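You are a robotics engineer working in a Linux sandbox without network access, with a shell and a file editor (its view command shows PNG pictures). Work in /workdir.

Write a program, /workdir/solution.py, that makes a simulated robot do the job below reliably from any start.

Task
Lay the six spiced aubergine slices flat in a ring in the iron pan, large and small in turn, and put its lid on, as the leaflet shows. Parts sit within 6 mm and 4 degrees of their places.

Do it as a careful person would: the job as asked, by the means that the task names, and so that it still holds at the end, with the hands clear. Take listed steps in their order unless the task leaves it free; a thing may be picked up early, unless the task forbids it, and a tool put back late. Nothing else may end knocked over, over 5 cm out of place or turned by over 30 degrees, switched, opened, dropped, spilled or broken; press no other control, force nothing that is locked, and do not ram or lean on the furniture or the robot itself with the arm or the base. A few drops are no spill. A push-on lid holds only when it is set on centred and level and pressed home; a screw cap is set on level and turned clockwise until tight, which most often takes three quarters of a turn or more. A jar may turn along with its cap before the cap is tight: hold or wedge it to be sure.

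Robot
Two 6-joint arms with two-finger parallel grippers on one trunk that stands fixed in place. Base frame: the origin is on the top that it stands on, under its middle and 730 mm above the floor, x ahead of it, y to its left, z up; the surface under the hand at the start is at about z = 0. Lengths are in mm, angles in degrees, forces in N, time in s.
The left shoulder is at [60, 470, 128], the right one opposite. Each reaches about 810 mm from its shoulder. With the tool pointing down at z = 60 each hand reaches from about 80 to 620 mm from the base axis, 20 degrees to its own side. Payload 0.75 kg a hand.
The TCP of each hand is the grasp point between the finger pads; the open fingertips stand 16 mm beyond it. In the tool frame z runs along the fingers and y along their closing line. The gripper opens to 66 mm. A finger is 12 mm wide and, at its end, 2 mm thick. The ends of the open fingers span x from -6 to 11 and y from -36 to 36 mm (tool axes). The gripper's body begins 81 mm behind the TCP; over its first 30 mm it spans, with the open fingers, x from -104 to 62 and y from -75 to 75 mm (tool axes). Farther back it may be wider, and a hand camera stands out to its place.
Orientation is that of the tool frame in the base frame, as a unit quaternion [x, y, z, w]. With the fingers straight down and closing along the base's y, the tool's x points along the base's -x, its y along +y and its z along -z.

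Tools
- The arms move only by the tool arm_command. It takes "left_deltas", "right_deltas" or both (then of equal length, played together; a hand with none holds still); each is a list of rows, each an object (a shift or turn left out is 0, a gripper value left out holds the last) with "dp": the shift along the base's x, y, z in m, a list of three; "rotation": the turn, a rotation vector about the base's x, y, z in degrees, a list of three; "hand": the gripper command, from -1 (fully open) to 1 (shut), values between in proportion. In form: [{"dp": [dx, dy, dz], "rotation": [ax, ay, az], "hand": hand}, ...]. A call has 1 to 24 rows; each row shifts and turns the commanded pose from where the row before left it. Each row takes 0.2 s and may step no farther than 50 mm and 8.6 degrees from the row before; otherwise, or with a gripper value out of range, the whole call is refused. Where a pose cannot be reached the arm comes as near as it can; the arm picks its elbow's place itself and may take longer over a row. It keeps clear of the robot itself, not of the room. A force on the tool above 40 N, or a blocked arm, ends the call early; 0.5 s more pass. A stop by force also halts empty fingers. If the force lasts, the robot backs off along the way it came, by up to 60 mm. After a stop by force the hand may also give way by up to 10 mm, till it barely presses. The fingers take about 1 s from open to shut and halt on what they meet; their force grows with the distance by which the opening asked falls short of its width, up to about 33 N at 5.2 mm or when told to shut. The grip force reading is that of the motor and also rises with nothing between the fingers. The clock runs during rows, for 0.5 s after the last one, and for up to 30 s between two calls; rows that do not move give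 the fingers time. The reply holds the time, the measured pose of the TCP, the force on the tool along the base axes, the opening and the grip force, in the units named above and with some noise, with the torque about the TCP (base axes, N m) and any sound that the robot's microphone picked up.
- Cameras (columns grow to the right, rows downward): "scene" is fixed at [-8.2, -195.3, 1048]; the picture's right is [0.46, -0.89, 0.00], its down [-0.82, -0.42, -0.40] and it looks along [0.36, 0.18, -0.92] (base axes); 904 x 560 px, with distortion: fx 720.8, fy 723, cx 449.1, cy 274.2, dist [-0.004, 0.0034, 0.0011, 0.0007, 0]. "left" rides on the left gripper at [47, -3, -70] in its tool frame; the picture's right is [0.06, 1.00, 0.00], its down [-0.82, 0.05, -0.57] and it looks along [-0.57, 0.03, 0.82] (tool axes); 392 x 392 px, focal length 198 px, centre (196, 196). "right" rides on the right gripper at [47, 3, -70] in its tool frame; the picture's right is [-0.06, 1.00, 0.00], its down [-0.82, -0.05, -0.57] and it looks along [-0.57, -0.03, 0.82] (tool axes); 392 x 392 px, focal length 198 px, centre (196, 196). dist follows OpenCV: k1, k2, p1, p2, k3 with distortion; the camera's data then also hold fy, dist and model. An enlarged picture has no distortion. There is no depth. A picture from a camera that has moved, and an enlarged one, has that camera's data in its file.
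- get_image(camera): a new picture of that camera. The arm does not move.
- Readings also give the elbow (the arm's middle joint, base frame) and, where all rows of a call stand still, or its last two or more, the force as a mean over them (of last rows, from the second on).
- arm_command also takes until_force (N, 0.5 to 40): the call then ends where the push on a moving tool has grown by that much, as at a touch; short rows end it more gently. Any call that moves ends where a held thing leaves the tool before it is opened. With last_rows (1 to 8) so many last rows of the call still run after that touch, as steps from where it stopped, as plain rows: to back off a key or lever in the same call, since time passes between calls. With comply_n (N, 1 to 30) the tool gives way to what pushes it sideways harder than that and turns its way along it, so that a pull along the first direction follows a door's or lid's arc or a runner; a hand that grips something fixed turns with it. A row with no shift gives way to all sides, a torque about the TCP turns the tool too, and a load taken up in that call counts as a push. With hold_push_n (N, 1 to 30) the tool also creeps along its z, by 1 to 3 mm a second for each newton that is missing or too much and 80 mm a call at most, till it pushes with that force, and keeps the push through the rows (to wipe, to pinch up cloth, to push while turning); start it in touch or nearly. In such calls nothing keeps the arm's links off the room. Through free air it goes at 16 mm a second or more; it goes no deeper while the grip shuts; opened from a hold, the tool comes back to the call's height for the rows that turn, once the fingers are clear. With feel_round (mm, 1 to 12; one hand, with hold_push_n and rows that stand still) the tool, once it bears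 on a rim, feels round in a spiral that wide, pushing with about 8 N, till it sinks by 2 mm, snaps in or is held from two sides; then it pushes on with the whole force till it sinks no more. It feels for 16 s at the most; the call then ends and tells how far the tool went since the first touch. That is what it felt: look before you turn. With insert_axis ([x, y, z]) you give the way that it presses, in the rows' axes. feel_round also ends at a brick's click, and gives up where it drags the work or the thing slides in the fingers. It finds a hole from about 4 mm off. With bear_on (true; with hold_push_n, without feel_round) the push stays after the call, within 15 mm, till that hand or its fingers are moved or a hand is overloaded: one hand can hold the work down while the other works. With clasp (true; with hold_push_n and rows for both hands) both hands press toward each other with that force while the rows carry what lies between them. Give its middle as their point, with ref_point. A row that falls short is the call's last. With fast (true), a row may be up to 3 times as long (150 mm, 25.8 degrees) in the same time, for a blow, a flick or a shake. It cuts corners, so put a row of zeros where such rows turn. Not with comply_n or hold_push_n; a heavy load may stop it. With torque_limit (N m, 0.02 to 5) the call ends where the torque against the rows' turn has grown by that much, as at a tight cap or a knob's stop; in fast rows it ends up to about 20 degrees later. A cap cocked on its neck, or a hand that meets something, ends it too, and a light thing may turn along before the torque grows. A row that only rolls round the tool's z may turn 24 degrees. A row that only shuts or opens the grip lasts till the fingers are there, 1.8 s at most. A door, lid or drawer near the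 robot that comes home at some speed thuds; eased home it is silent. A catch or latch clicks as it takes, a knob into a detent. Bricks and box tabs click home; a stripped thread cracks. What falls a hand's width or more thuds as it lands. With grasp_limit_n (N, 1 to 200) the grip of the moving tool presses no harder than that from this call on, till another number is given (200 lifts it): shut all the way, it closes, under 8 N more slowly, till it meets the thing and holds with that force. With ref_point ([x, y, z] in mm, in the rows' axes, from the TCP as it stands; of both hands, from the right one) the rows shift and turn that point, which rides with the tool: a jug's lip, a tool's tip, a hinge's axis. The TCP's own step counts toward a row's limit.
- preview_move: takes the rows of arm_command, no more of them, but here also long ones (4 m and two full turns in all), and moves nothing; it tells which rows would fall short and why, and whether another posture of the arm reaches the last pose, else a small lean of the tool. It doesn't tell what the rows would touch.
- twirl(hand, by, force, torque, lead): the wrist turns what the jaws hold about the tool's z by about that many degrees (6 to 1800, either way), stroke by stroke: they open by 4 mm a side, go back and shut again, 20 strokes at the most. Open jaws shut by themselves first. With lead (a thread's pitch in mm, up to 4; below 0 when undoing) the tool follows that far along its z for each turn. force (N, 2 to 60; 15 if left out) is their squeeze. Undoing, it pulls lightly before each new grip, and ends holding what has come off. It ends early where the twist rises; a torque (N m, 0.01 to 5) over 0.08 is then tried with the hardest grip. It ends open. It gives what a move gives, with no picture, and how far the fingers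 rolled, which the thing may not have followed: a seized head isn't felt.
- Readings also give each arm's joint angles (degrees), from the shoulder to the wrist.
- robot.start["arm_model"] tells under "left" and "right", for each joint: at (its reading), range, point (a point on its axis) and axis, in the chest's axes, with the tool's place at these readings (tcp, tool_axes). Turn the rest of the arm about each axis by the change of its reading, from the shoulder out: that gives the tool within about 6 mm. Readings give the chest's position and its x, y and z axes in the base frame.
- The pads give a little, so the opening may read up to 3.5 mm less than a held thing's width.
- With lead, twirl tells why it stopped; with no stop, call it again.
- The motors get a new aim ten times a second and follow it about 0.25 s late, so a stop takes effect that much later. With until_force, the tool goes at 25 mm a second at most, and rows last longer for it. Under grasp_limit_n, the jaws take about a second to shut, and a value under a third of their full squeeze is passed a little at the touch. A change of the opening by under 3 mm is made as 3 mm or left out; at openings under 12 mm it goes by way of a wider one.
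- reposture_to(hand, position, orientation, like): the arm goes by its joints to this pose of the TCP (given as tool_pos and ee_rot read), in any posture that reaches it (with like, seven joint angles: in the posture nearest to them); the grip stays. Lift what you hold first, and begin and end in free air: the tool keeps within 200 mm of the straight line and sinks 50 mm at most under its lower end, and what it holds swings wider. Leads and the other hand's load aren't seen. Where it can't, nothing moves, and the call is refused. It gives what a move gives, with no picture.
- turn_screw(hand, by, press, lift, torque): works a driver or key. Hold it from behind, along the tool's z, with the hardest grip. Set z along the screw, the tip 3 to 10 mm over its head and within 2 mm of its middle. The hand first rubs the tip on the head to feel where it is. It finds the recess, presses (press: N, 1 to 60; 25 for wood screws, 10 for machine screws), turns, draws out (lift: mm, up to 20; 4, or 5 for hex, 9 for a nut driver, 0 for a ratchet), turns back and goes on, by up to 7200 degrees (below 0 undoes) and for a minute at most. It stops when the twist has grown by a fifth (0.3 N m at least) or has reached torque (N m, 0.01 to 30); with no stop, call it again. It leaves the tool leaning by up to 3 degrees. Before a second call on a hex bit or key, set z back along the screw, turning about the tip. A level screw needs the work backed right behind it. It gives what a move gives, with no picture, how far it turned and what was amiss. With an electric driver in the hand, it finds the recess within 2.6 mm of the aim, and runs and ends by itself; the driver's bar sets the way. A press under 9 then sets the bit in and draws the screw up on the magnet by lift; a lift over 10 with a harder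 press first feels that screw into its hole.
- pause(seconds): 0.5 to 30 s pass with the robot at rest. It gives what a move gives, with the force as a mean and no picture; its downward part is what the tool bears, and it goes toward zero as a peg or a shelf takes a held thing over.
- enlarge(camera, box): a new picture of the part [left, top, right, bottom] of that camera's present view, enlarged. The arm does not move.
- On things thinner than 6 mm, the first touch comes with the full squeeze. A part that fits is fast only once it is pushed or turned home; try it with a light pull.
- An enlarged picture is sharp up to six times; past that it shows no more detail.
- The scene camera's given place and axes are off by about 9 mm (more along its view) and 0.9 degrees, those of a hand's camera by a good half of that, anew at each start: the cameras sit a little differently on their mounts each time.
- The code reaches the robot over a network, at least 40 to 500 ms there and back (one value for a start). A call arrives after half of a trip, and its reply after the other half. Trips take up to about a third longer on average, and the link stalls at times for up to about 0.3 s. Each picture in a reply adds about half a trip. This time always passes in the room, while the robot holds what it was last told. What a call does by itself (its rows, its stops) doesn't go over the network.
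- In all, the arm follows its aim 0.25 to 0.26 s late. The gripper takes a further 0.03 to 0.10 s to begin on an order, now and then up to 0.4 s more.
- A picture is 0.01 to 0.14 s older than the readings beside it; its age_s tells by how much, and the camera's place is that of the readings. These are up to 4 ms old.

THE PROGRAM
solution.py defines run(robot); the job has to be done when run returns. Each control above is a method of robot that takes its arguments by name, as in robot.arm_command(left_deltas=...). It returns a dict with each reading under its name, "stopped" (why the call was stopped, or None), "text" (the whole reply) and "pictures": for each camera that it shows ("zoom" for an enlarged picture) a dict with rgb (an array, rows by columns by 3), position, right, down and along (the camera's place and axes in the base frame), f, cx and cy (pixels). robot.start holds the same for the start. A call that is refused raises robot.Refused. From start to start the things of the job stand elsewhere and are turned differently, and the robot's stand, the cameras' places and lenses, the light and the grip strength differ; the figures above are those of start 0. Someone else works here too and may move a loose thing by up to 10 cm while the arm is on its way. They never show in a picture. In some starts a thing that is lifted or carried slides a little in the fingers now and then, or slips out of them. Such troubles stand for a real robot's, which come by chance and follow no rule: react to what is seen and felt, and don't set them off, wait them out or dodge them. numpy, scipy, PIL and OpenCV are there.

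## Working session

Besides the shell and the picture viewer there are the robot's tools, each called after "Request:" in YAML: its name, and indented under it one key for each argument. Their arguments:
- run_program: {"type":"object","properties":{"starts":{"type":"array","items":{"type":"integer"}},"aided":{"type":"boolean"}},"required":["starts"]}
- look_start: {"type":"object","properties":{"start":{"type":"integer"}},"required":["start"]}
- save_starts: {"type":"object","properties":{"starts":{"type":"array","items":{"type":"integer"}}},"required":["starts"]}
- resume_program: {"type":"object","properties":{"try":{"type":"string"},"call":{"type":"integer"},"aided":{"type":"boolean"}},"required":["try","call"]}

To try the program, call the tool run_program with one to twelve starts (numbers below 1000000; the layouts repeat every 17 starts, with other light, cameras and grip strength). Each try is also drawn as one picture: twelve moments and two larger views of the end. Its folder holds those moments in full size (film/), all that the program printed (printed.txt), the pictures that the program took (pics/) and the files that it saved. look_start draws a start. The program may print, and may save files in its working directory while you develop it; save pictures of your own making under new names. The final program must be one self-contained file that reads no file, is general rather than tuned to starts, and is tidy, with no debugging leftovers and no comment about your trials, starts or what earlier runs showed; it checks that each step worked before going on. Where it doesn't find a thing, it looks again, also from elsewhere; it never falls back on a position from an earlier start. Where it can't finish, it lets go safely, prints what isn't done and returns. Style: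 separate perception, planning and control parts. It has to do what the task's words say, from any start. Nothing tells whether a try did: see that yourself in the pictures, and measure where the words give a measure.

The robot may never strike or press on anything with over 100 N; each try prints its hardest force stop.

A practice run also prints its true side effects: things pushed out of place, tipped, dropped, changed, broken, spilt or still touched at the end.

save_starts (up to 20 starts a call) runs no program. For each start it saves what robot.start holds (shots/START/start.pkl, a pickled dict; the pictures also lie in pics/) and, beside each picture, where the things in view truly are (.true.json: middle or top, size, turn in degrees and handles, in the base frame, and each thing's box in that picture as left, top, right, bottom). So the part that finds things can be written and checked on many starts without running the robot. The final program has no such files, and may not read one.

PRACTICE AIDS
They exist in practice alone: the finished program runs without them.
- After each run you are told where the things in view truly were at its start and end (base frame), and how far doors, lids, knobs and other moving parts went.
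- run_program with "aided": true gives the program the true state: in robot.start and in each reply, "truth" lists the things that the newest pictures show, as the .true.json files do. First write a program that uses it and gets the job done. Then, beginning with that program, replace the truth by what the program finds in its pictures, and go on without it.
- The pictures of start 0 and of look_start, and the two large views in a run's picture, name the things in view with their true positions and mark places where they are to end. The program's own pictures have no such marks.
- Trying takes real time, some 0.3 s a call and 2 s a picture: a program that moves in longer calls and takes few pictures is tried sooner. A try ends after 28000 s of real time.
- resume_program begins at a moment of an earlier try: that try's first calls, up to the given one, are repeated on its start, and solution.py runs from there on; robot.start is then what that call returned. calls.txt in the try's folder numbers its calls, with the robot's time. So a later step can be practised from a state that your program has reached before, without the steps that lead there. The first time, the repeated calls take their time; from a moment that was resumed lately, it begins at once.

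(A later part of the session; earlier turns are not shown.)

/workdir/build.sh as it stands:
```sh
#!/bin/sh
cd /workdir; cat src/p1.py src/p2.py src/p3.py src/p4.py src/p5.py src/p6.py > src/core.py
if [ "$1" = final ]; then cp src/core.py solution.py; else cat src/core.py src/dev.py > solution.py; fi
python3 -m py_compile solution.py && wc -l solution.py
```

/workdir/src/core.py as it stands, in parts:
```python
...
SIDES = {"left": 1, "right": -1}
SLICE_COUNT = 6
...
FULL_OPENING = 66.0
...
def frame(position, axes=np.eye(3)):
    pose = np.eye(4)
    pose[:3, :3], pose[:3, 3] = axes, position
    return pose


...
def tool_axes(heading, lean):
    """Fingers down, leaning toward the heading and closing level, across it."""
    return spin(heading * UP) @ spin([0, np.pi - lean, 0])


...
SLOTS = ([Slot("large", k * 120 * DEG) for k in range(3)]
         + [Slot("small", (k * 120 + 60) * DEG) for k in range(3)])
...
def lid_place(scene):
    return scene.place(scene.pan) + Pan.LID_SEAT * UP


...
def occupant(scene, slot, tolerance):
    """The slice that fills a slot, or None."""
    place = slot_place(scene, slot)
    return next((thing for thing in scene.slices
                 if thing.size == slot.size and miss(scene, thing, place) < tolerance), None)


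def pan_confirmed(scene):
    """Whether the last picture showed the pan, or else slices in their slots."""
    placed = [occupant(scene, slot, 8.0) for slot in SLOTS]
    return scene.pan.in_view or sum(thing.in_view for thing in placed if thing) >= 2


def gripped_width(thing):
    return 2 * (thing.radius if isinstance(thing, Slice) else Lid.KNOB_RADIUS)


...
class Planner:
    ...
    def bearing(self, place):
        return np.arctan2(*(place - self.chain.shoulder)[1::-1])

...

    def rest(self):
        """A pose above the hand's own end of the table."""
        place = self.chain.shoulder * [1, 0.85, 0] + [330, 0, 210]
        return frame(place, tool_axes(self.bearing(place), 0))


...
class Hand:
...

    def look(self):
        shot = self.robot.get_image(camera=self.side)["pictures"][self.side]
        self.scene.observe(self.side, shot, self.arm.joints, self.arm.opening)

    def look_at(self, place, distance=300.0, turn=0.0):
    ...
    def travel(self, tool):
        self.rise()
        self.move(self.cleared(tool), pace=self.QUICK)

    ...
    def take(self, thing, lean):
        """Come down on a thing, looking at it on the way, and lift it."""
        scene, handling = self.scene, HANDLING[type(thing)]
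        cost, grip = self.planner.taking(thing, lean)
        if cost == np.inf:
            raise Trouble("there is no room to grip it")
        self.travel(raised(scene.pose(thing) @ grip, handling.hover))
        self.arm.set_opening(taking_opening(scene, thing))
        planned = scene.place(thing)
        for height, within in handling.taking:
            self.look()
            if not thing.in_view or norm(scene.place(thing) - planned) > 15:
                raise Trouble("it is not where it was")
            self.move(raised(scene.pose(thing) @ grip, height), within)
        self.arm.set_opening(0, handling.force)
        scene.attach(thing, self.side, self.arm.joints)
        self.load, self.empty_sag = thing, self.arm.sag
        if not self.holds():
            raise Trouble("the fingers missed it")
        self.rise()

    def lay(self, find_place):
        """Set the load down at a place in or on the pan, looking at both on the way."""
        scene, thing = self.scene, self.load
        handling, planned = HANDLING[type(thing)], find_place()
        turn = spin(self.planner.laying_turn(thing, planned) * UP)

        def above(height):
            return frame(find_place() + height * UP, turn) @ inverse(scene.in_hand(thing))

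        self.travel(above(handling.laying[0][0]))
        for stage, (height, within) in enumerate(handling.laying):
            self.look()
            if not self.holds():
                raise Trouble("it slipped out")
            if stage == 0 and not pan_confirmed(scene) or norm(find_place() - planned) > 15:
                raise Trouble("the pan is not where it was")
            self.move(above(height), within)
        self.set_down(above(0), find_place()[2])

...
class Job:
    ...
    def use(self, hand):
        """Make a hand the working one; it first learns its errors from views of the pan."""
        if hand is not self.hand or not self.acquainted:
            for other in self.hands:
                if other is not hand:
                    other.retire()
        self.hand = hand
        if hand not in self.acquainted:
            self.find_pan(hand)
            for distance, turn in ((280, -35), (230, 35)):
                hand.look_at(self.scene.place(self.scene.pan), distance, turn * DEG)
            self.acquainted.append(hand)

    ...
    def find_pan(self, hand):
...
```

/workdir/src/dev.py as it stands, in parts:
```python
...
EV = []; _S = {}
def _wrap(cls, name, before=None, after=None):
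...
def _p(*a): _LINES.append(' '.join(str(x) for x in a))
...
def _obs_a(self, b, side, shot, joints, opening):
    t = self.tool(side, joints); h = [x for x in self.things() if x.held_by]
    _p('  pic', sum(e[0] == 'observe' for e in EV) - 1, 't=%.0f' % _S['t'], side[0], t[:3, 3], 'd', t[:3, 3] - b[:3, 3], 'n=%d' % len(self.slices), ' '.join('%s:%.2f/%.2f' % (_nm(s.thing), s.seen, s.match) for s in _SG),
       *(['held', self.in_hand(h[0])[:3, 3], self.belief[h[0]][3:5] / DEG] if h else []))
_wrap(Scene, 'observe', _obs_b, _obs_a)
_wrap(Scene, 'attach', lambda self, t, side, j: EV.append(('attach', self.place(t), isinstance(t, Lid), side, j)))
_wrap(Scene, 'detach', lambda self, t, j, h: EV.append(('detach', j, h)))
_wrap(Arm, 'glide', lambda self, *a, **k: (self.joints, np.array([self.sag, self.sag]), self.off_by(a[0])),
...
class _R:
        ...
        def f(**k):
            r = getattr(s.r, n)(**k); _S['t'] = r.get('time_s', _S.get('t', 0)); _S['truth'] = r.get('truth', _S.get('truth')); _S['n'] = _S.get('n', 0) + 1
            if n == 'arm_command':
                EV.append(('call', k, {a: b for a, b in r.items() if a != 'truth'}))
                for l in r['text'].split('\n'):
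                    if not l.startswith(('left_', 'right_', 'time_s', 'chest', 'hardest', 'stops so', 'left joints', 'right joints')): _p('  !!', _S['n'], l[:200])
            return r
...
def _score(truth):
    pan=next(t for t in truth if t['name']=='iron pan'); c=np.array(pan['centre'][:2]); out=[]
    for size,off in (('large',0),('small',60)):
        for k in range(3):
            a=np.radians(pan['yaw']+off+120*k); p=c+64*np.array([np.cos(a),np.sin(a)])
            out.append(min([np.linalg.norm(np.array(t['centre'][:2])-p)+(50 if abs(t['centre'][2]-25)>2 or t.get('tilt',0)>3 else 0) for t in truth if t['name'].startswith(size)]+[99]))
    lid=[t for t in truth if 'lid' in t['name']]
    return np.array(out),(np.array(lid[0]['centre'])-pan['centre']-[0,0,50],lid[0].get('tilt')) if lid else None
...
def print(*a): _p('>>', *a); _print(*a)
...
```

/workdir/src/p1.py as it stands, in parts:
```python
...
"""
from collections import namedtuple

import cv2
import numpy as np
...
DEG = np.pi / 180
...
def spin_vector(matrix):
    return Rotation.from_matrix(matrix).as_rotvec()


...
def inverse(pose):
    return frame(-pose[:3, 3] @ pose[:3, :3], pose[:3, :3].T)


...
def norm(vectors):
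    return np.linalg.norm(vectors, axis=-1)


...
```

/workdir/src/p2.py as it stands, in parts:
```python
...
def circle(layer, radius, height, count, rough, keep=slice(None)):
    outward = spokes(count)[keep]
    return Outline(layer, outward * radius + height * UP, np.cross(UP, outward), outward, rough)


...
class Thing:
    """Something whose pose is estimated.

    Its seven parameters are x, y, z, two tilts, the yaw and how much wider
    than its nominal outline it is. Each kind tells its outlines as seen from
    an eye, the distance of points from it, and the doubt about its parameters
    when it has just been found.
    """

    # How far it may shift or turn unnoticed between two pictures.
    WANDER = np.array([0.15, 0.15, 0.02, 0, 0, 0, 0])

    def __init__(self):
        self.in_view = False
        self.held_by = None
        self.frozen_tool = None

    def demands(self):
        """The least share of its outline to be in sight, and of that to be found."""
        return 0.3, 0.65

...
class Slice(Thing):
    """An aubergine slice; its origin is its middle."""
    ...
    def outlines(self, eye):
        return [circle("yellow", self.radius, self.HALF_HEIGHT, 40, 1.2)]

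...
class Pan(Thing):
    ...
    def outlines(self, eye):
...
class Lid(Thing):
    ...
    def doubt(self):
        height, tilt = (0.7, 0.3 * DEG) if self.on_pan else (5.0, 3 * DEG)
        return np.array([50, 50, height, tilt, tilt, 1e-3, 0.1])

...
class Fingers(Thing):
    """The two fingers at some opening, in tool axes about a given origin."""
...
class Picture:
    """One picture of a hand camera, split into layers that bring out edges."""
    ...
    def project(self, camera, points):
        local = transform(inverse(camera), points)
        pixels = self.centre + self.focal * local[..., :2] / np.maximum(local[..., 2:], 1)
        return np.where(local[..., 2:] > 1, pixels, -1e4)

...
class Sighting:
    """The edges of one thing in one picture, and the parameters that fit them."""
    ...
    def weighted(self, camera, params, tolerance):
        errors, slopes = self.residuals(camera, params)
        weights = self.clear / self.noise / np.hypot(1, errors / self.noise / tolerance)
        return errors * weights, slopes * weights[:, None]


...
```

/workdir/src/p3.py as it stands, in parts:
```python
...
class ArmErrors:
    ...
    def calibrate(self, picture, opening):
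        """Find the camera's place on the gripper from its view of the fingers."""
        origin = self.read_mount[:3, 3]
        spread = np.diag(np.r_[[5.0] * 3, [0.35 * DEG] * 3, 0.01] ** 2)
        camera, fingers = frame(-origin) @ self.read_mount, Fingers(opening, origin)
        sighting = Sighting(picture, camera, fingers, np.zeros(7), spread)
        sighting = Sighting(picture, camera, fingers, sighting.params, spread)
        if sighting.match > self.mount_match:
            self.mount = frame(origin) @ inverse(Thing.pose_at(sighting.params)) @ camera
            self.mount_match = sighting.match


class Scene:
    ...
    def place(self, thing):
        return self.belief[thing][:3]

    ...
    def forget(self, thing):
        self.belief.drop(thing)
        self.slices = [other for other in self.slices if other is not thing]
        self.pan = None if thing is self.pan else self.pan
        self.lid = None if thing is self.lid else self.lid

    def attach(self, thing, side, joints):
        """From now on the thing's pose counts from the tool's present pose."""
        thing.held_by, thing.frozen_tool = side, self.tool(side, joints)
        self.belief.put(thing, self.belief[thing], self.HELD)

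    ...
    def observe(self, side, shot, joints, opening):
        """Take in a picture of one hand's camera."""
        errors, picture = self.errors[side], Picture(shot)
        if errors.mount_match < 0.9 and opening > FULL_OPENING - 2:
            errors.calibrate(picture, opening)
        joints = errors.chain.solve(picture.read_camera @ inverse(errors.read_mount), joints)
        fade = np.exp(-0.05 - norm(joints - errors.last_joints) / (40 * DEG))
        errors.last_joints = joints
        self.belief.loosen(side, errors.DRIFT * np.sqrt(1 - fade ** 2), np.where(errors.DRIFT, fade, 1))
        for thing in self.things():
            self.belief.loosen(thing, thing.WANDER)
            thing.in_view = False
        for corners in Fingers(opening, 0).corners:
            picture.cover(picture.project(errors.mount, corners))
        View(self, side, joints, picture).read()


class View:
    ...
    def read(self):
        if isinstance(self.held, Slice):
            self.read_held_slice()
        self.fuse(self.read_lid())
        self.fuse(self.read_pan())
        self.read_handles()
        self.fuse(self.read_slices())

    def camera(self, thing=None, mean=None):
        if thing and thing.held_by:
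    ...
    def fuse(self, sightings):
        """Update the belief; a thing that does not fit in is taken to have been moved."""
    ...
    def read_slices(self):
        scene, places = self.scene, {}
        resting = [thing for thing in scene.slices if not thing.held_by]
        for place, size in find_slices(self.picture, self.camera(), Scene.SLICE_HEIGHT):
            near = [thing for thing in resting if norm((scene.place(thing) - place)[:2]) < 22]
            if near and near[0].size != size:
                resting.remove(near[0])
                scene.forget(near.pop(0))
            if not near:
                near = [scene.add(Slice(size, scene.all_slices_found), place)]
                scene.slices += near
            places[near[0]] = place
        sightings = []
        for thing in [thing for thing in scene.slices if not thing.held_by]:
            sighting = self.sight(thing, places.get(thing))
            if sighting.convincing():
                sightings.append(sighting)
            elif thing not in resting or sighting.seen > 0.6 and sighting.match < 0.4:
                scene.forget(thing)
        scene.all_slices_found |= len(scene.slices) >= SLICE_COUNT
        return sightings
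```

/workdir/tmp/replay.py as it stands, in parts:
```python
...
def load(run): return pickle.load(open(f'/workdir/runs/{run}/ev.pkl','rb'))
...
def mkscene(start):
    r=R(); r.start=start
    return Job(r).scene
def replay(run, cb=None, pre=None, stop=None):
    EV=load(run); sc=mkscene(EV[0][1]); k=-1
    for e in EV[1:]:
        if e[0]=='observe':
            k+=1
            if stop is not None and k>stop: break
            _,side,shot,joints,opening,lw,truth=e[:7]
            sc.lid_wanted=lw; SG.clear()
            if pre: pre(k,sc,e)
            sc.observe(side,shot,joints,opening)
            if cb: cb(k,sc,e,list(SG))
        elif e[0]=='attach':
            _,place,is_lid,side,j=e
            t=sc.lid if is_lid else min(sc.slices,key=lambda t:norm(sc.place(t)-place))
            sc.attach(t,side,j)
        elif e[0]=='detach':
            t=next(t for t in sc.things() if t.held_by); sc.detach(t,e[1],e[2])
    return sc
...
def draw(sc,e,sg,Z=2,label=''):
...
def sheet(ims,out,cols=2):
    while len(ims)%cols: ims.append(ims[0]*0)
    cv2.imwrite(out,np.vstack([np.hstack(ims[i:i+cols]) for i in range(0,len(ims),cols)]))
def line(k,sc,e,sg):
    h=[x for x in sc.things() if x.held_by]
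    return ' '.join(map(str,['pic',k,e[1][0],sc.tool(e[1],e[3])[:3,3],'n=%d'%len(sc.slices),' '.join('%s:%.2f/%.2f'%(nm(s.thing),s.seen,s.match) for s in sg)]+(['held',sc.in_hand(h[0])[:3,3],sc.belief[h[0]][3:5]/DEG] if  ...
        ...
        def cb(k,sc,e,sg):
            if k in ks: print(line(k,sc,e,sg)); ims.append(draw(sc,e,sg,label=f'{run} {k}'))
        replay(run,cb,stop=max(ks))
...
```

View /workdir/tmp/a.png

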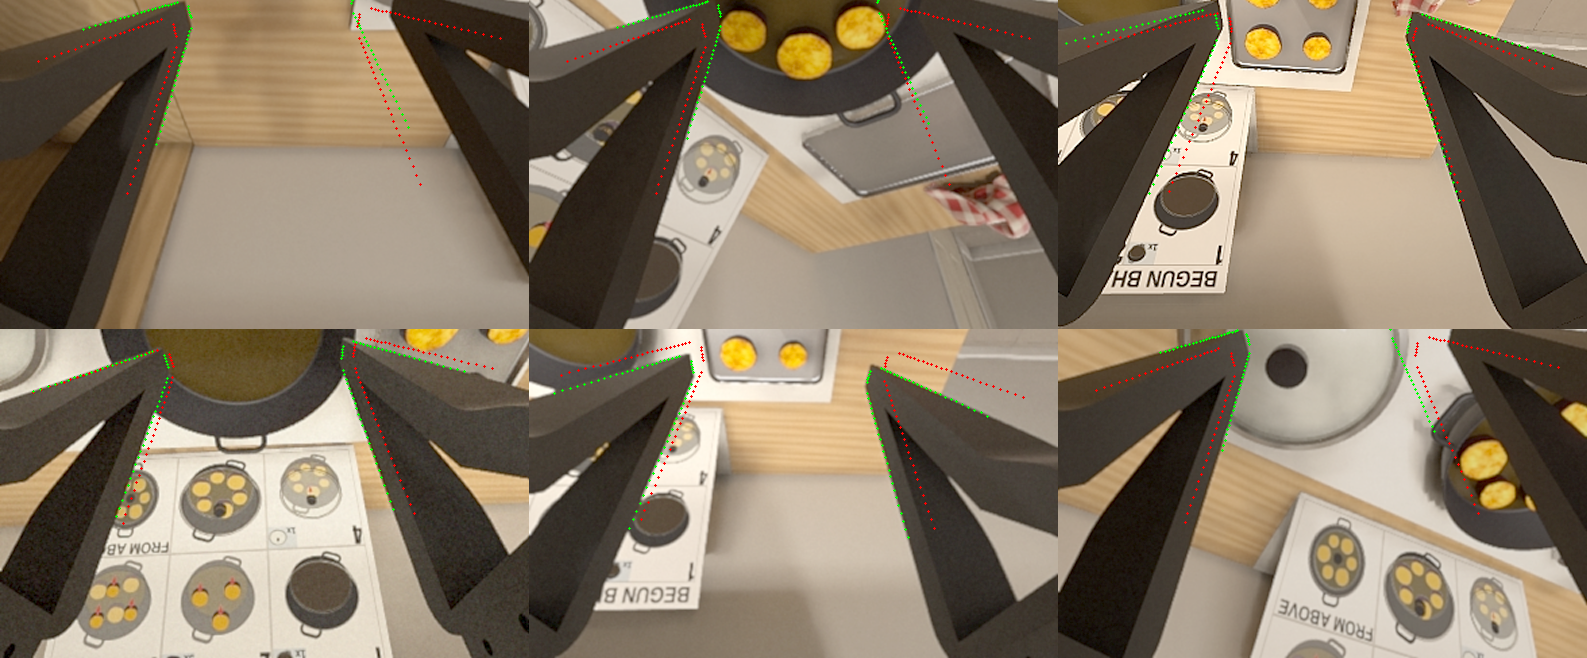

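```bash
cd /workdir && python3 - <<'E'
def sub(f,a,b,n=1):
    s=open(f).read(); assert s.count(a)>=1,(f,a); open(f,'w').write(s.replace(a,b) if n==0 else s.replace(a,b,n))
p2,p3,p4,p5,p6=[f'src/p{i}.py' for i in range(2,7)]
sub(p3,'''        sighting = Sighting(picture, camera, fingers, np.zeros(7), spread)
        sighting = Sighting(picture, camera, fingers, sighting.params, spread)
        if sighting.match''','''
        def fit(shift):
            return Sighting(picture, camera, fingers, np.r_[shift, np.zeros(4)], spread)

        sightings = [fit(shift) for shift in product((-10.0, 0.0, 10.0), repeat=3)]
        sighting = fit(max(sightings, key=lambda s: s.match * s.seen).params[:3])
        if sighting.match''')
sub('src/p1.py',"from collections import namedtuple\n","from collections import namedtuple\nfrom itertools import product\n")
E
./build.sh; ls shots | tr '\n' ' '; cd tmp; cat > mnt2.py <<'E'
from replay import *
import glob,time
starts={}
for d in sorted(glob.glob('/workdir/runs/01[1-9]*')): starts[d.split('_start')[-1]]=load(d.split('/')[-1])[0][1]
for d in sorted(glob.glob('/workdir/shots/*/start.pkl')): starts.setdefault(d.split('/')[-2],pickle.load(open(d,'rb')))
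R_=[]
for n,st in starts.items():
    t=time.time(); sc=mkscene(st)
    for s,e in sc.errors.items():
        D=inverse(e.read_mount)@e.mount; r=np.r_[e.mount_match,D[:3,3],spin_vector(D[:3,:3])/DEG]; R_.append(r)
        if r[0]<0.93 or norm(r[4:])>1.0 or norm(r[1:4])>14: print(n,s,'%.2f'%r[0],r[1:])
R_=np.array(R_); print(len(R_),R_.mean(0),R_.std(0),time.time()-t)
E
python3 mnt2.py
```

```text
1632 solution.py
0 1 10 11 12 13 14 15 16 2 3 4 5 6 7 8 9 6 left 0.84 [ 0.2 -0.7  8.2  0.4  0.4  0.1]
6 right 0.74 [ 5.6 -2.3  0.6 -0.  -0.   0. ]
10 left 0.77 [ 4.9  2.2  2.9  0.1 -1.1  1. ]
9 right 0.75 [ 3.9 -0.1 -3.6  0.1 -0.3 -0.3]
102 left 1.00 [ -0.1   3.7 -17.   -0.3  -0.2  -0.4]
11 left 0.88 [ 4.9 -3.9 -4.   0.3  0.2 -0.3]
38 [ 1.   0.9  1.  -1.1 -0.1 -0.  -0. ] [0.1 3.4 2.9 6.2 0.2 0.3 0.3] 1.2819740772247314
```

Request:
save_starts:
  starts: [200,201,202,203,204,205,206,207,208,209,210,211,212,213,214,215,216,217,218,219]

```text
shots/200: start.pkl, pics/000_scene.true.json, pics/000_right.true.json, pics/000_left.true.json
shots/201: start.pkl, pics/000_scene.true.json, pics/000_right.true.json, pics/000_left.true.json
shots/202: start.pkl, pics/000_scene.true.json, pics/000_right.true.json, pics/000_left.true.json
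shots/203: start.pkl, pics/000_scene.true.json, pics/000_right.true.json, pics/000_left.true.json
shots/204: start.pkl, pics/000_scene.true.json, pics/000_right.true.json, pics/000_left.true.json
shots/205: start.pkl, pics/000_scene.true.json, pics/000_right.true.json, pics/000_left.true.json
shots/206: start.pkl, pics/000_scene.true.json, pics/000_right.true.json, pics/000_left.true.json
shots/207: start.pkl, pics/000_scene.true.json, pics/000_right.true.json, pics/000_left.true.json
shots/208: start.pkl, pics/000_scene.true.json, pics/000_right.true.json, pics/000_left.true.json
shots/209: start.pkl, pics/000_scene.true.json, pics/000_right.true.json, pics/000_left.true.json
shots/210: start.pkl, pics/000_scene.true.json, pics/000_right.true.json, pics/000_left.true.json
shots/211: start.pkl, pics/000_scene.true.json, pics/000_right.true.json, pics/000_left.true.json
shots/212: start.pkl, pics/000_scene.true.json, pics/000_right.true.json, pics/000_left.true.json
shots/213: start.pkl, pics/000_scene.true.json, pics/000_right.true.json, pics/000_left.true.json
shots/214: start.pkl, pics/000_scene.true.json, pics/000_right.true.json, pics/000_left.true.json
shots/215: start.pkl, pics/000_scene.true.json, pics/000_right.true.json, pics/000_left.true.json
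shots/216: start.pkl, pics/000_scene.true.json, pics/000_right.true.json, pics/000_left.true.json
shots/217: start.pkl, pics/000_scene.true.json, pics/000_right.true.json, pics/000_left.true.json
shots/218: start.pkl, pics/000_scene.true.json, pics/000_right.true.json, pics/000_left.true.json
shots/219: start.pkl, pics/000_scene.true.json, pics/000_right.true.json, pics/000_left.true.json
```

```bash
cd /workdir/tmp && python3 mnt2.py; grep -n "def calibrate" -A16 ../src/p3.py
```

```text
6 left 0.84 [ 0.2 -0.7  8.2  0.4  0.4  0.1]
6 right 0.74 [ 5.6 -2.3  0.6 -0.  -0.   0. ]
10 left 0.77 [ 4.9  2.2  2.9  0.1 -1.1  1. ]
9 right 0.75 [ 3.9 -0.1 -3.6  0.1 -0.3 -0.3]
102 left 1.00 [ -0.1   3.7 -17.   -0.3  -0.2  -0.4]
11 left 0.88 [ 4.9 -3.9 -4.   0.3  0.2 -0.3]
200 right 0.75 [-1.9  2.9 -2.   0.3 -0.5 -0.2]
201 right 0.68 [ 1.   3.3  0.8  0.2  0.1 -0. ]
202 right 0.76 [4.8 0.  8.1 0.5 0.3 0.1]
203 right 0.71 [-2.2  7.8  4.3  0.4  0.2  0.2]
205 left 0.90 [ 3.   1.4 -6.3  0.1  0.3 -0.5]
209 left 0.88 [-1.  -1.5  6.8 -0.2  0.1 -0.5]
210 left 0.89 [-0.1  1.8 -5.9  0.2  0.2 -0.4]
211 left 0.71 [-2.3  4.6  8.1  0.1 -0.8  1.2]
212 left 0.98 [ -4.    5.4 -13.5   0.2   0.1  -0. ]
219 left 0.91 [ 2.1  2.3  8.6 -0.2  0.8 -0.2]
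219 right 0.60 [ -4.4   6.1 -10.8   0.4  -0.4  -0.1]
78 [ 0.9  0.1  0.7  0.5 -0.   0.  -0. ] [0.1 3.3 3.1 7.  0.2 0.3 0.3] 1.077333688735962
78:    def calibrate(self, picture, opening):
79-        """Find the camera's place on the gripper from its view of the fingers."""
80-        origin = self.read_mount[:3, 3]
81-        spread = np.diag(np.r_[[5.0] * 3, [0.35 * DEG] * 3, 0.01] ** 2)
82-        camera, fingers = frame(-origin) @ self.read_mount, Fingers(opening, origin)
83-
84-        def fit(shift):
85-            return Sighting(picture, camera, fingers, np.r_[shift, np.zeros(4)], spread)
86-
87-        sightings = [fit(shift) for shift in product((-10.0, 0.0, 10.0), repeat=3)]
88-        sighting = fit(max(sightings, key=lambda s: s.match * s.seen).params[:3])
89-        if sighting.match > self.mount_match:
90-            self.mount = frame(origin) @ inverse(Thing.pose_at(sighting.params)) @ camera
91-            self.mount_match = sighting.match
92-
93-
94-class Scene:
```

```bash
cd /workdir/tmp && cat > mnt.py <<'E'
from replay import *
ims=[]
for a in sys.argv[1:]:
    n,side=a.split(':'); st=pickle.load(open(f'/workdir/shots/{n}/start.pkl','rb')); sc=mkscene(st); er=sc.errors[side]
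    shot=st['pictures'][side]; op=st[side+'_width']
    pic=Picture(shot); Z=1.35; im=cv2.resize(np.array(shot['rgb'])[:,:,::-1].copy(),None,fx=Z,fy=Z,interpolation=cv2.INTER_CUBIC); im=(255*(im/255.)**0.6).astype(np.uint8)
    for m,col in ((er.mount,(0,255,0)),):
        for l in Fingers(op,0).outlines(m[:3,3]):
            for p in pic.project(m,l.points): cv2.circle(im,tuple((p*Z).round().astype(int)),1,col,-1)
    im=im[170:450].copy(); cv2.putText(im,f'{a} {er.mount_match:.2f}',(4,14),0,0.5,(0,0,255),1); ims.append(im)
sheet(ims,'a.png',3)
E
python3 mnt.py 6:left 6:right 10:left 200:right 201:right 203:right 211:left 219:right 219:left
```

```text
(no output)
```

View /workdir/tmp/a.png

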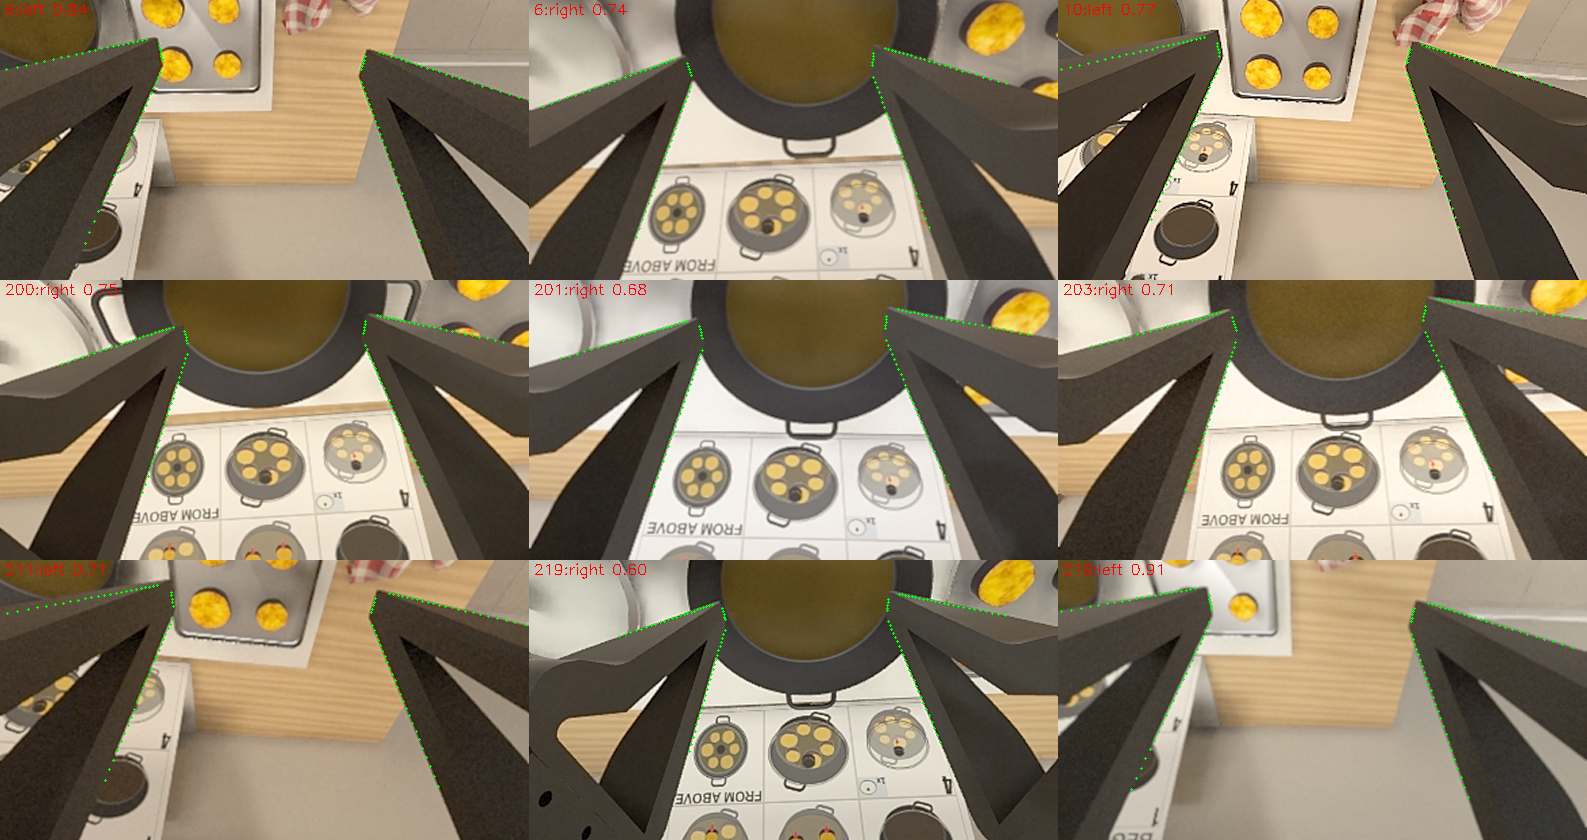

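```bash
cd /workdir && python3 - <<'E'
def sub(f,a,b,n=1):
    s=open(f).read(); assert s.count(a)>=1,(f,a); open(f,'w').write(s.replace(a,b) if n==0 else s.replace(a,b,n))
p2,p3,p4,p5,p6=[f'src/p{i}.py' for i in range(2,7)]
# calibration before estimation
sub(p3,'''        if errors.mount_match < 0.9 and opening > FULL_OPENING - 2:
            errors.calibrate(picture, opening)
''','')
sub(p4,'''    def rest(self):''','''    def rest(self, turn=0.0):''')
sub(p4,"return frame(place, tool_axes(self.bearing(place), 0))","return frame(place, tool_axes(self.bearing(place) + turn, 0))")
sub(p5,'''    def look(self):
        shot = self.robot.get_image(camera=self.side)["pictures"][self.side]
        self.scene.observe(self.side, shot, self.arm.joints, self.arm.opening)
''','''    def shoot(self):
        return self.robot.get_image(camera=self.side)["pictures"][self.side]

    def calibrate(self):
        """Find the camera's place, with other ground behind the fingers if they show badly."""
        errors = self.scene.errors[self.side]
        for turn in (0, 35, -35):
            if errors.mount_match < 0.92:
                self.travel(self.planner.rest(turn * DEG * SIDES[self.side]))
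                errors.calibrate(Picture(self.shoot()), self.arm.opening)

    def look(self):
        self.scene.observe(self.side, self.shoot(), self.arm.joints, self.arm.opening)
''')
sub(p6,'''        if hand not in self.acquainted:
            self.find_pan(hand)''','''        if hand not in self.acquainted:
            hand.calibrate()
            self.find_pan(hand)''')
# the seated lid
sub(p2,"(0.7, 0.3 * DEG) if self.on_pan","(0.2, 0.05 * DEG) if self.on_pan")
sub(p2,'''    def demands(self):
        """The least''','''    def trust(self):
        """How much its edges weigh in a fit."""
        return 1.0

    def demands(self):
        """The least''')
sub(p2,'''    def demands(self):
        return (0.6, 0.62)''','''    def trust(self):
        return 0.3 if self.on_pan else 1.0

    def demands(self):
        return (0.6, 0.62)''')
sub(p2,'''        weights = self.clear / self.noise / np.hypot(1, errors / self.noise / tolerance)
''','''        weights = self.thing.trust() * self.clear / np.hypot(self.noise, errors / tolerance)
''')
s=open(p4).read(); a=s.index("def pan_confirmed"); b=s.index("def gripped_width")
s=s[:a]+'''def confirmed(scene, thing):
    """Whether the last picture bore out where a thing is.

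    From close by, too little shows of the pan and of a lid on it; then the
    slices in their slots stand in for them.
    """
    if thing is scene.pan or thing is scene.lid and thing.on_pan:
        placed = [occupant(scene, slot, 8.0) for slot in SLOTS]
        return thing.in_view or sum(other.in_view for other in placed if other) >= 2
    return thing.in_view


'''+s[b:]; open(p4,'w').write(s)
sub(p5,"not pan_confirmed(scene)","not confirmed(scene, scene.pan)")
sub(p5,"if not thing.in_view or norm","if not confirmed(scene, thing) or norm")
# doubles
sub(p3,'''        self.fuse(self.read_slices())
''','''        self.fuse(self.read_slices())
        self.scene.merge_doubles()
''')
sub(p3,'''    def attach(self, thing, side, joints):''','''    def merge_doubles(self):
        """Of two slices that are believed to lie in one place, keep the one known longer."""
        resting = [thing for thing in self.slices if not thing.held_by]
        places = [self.place(thing) for thing in resting]
        for k, thing in enumerate(resting):
            if any(norm(place - places[k]) < 1.5 * Slice.HALF_HEIGHT for place in places[:k]):
                self.forget(thing)
        self.all_slices_found |= len(self.slices) >= SLICE_COUNT

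    def attach(self, thing, side, joints):''')
sub(p3,"        scene.all_slices_found |= len(scene.slices) >= SLICE_COUNT\n","")
sub('src/dev.py',"_wrap(Scene, 'observe', _obs_b, _obs_a)\n","""_wrap(Scene, 'observe', _obs_b, _obs_a)
_wrap(ArmErrors, 'calibrate', None, lambda self, b, pic, op: (EV.append(('mount', self.chain.shoulder[1] > 0, self.mount)), _p('MOUNT %.2f' % self.mount_match, (inverse(self.read_mount) @ self.mount)[:3, 3])))
""")
sub('tmp/replay.py',"        elif e[0]=='attach':","        elif e[0]=='mount':\n            sc.errors['left' if e[1] else 'right'].mount=e[2]\n        elif e[0]=='attach':")
sub('tmp/replay.py',"            sc.attach(t,side,j)","            if t is None: break\n            sc.attach(t,side,j)")
E
./build.sh; cd tmp; cat > pan.py <<'E'
from replay import *
import glob
def truth(e,name): return next((t for t in e[6] or [] if name in t['name']),None)
for d in sorted(sum([glob.glob('/workdir/runs/'+a) for a in sys.argv[1:]],[])):
    run=d.split('/')[-1]; st={}; out=[]; lids=[]
    def rel(sc): return sc.place(sc.pan)-np.mean([sc.place(t) for t in st['ref']],axis=0)
    def pre(k,sc,e):
        st['pan']=sc.pan; st['ref']=[t for t in sc.slices if not t.held_by]
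        st['b']={t:sc.place(t)-sc.place(sc.pan) for t in st['ref']} if sc.pan else {}
    def cb(k,sc,e,sg):
        if k>3 and sc.pan is not st['pan']: out.append(f'{k}:NEWPAN')
        elif k>3:
            d=[norm((sc.place(t)-sc.place(sc.pan)-b)[:2]) for t,b in st['b'].items() if t in sc.slices]
            if d and np.median(d)>2.5: out.append('%d:jump%.0f(%s)'%(k,np.median(d),' '.join('%.2f/%.2f'%(s.seen,s.match) for s in sg if s.thing is sc.pan)))
        if len(sc.slices)!=6 and k>3: out.append(f'{k}:n={len(sc.slices)}')
        for s in sg:
            if s.thing is sc.lid and sc.lid.on_pan and len(lids)<3:
                tl,tp=truth(e,'lid'),truth(e,'iron pan'); lids.append('%.2f %s'%(s.match,(sc.place(sc.lid)-lid_place(sc)-(np.array(tl['centre'])-tp['centre']-[0,0,50]))[:2]))
    replay(run,cb,pre,stop=62); print(run,*out[:6],'| lid',*lids,flush=True)
E
export OMP_NUM_THREADS=1 OPENBLAS_NUM_THREADS=1; (python3 pan.py '013*' '012_start[26]' > o1.txt 2>&1 &  python3 pan.py '014*' > o2.txt 2>&1; wait); cat o1.txt o2.txt; for s in 16 101; do grep -n "EST\|TAKE" ../runs/014_start$s/dev.txt | cut -c1-110 | sed -n 9,15p; done
```

```text
1664 solution.py
012_start2 20:NEWPAN 24:jump8(0.75/0.96) | lid 0.80 [-0.8  0.7] 0.74 [-0.7  0.8]
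012_start6 | lid 0.78 [-2.9  0.7] 0.64 [-2.1  0.8] 0.79 [-2.9  0.7]
013_start10 | lid 0.63 [1.3 1.4] 0.75 [1.  0.9]
013_start3 | lid 0.86 [-0.4  0.9] 0.80 [-0.2  0.5]
013_start5 | lid 0.89 [-0.4  0.9] 0.76 [-0.3  0.7]
013_start7 | lid 0.73 [0.4 1.1] 0.78 [0.3 0.5] 0.80 [0.2 0.2]
013_start8 36:NEWPAN | lid 0.98 [-0.2  1.1] 0.88 [-0.   1.2]
013_start9 | lid 0.84 [-0.2  0.4] 0.78 [-0.3  0.7]
014_start101 21:n=7 | lid 0.85 [-0.1  0.2] 0.87 [-0.1  0.2]
014_start102 15:n=5 | lid 0.76 [0.2 0.1]
014_start11 | lid 0.80 [0.5 0.4] 0.90 [0.4 0.2] 0.62 [0.3 0.5]
014_start12 | lid 0.85 [-0.2  0.4] 0.69 [-0.1  0.1]
014_start13 38:NEWPAN 39:jump3(0.72/1.00) | lid 0.69 [-0.2  0.5] 0.85 [-0.2  0.1] 0.84 [-0.2  0.2]
014_start14 36:jump28(0.74/0.90) 36:n=8 37:n=8 38:n=8 39:n=8 40:n=8 | lid 0.84 [0.6 0.6] 0.76 [0.5 0.7]
014_start15 | lid 0.90 [0.  0.7] 0.81 [-0.   0.8]
014_start16 | lid 0.83 [0.2 0.9] 0.80 [0.2 0.7]
81:TAKE sma [361.4 283.6  25.7   0.1  -0.1   0.    0. ] lean 0 cost 0.0
97:  EST [61.7, 0.8, 2.8, 0.6, 62.9, 2.5] pan [357.1 -14.6 -91.9]
99:TAKE sma [450.8 280.5  25.1  -0.1  -0.2  -0.    0.2] lean 0 cost 1.6
116:  EST [1.8, 0.6, 2.6, 0.6, 0.5, 65.8] pan [357.  -14.6 -91.8]
118:TAKE sma [303.1 -46.2  21.6   2.1  -5.3   0.   -0.1] lean 0 cost 3.9
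135:  EST [2.0, 0.5, 2.6, 1.1, 0.5, 1.8] pan [357.2 -14.8 -91.8]
153:TAKE Lid [ 320.5 -361.5   17.3   -0.1    0.6   -0.    -0.1] lean 9 cost 0.0
89:TAKE lar [304.8  16.1  23.   -1.6   1.5  -0.   -0. ] lean 0 cost 0.0
105:  EST [2.2, 1.5, 1.4, 3.2, 62.5, 62.7] pan [359.  -13.1 -91.6]
107:TAKE sma [362.9 285.1  25.6   0.1  -0.4   0.    0. ] lean 0 cost 0.0
123:  EST [1.9, 1.1, 1.7, 3.4, 63.0, 1.7] pan [358.8 -13.1 -91.6]
125:TAKE sma [451.7 282.3  25.4  -0.2  -0.3  -0.    0.2] lean 0 cost 1.6
142:  EST [1.9, 1.3, 1.6, 3.2, 1.8, 2.3] pan [358.7 -13.4 -91.6]
159:TAKE Lid [ 322.  -362.1   19.4   -0.1    0.5   -0.    -0.1] lean 9 cost 0.0
```

```bash
cd /workdir/tmp; grep -n "n=5\|n=7" ../runs/014_start16/dev.txt ../runs/014_start101/dev.txt | cut -c1-220 | head -5; python3 - <<'E'
from replay import *
ims=[]
for run,ks in (('012_start2',[20]),('014_start102',[15]),('014_start101',[21]),('014_start14',[36])):
    st={}
    def pre(k,sc,e): st['s']={t:(t.size,sc.place(t)) for t in sc.slices}
    def cb(k,sc,e,sg):
        if k in ks:
            print(line(k,sc,e,sg)); print('   lost',[v for t,v in st['s'].items() if t not in sc.slices],'new',[(t.size,sc.belief[t][:3]) for t in sc.slices if t not in st['s']])
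            ims.append(draw(sc,e,sg,Z=1.7,label=f'{run} {k}')[:520])
    replay(run,cb,pre,stop=max(ks))
sheet(ims,'a.png')
E
```

```text
../runs/014_start101/dev.txt:74:  pic 21 t=159 l [415.6 -43.1  93. ] d [ 2.6  2.3 -0.1] n=7 sma:0.65/1.00 Pan:0.19/0.78 lar:0.47/0.95 held [ 3.5  0.2 12. ] [-0.5  0. ]
pic 20 l [262.7 225.8  58.9] n=6 Pan:0.49/0.75 lar:1.00/1.00 lar:0.55/1.00 sma:1.00/1.00
   lost [] new []
pic 15 l [249.2 314.3  59.3] n=5 sma:0.55/1.00 lar:1.00/1.00 lar:0.55/1.00 sma:0.33/1.00
   lost [('large', array([347.3, -42.7,  23.8]))] new []
pic 21 l [415.9 -43.3  93. ] n=7 sma:0.65/1.00 Pan:0.19/0.78 lar:0.47/0.95 held [ 3.5  0.2 12. ] [-0.5  0. ]
   lost [] new [('large', array([357.2, -75.3,  27.1]))]
pic 36 r [320.4 -53.9 216.7] n=8 Pan:0.74/0.90 lar:0.40/1.00 lar:1.00/1.00 sma:1.00/1.00 sma:1.00/1.00 sma:1.00/1.00 lar:0.70/1.00 lar:1.00/1.00
   lost [('large', array([313. ,  42.2,  24.4])), ('large', array([372.5, -53. ,  24. ])), ('small', array([315.1, -22.5,  24.8]))] new [('large', array([343.4, -53.1,  26.9])), ('small', array([396.8, -21.8,  28. ])), ('small', array([286. , -23.4,  29.1])), ('small', array([337.4,  72.1,  30.3])), ('large', array([284.7,  41.8,  25.7]))]
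```

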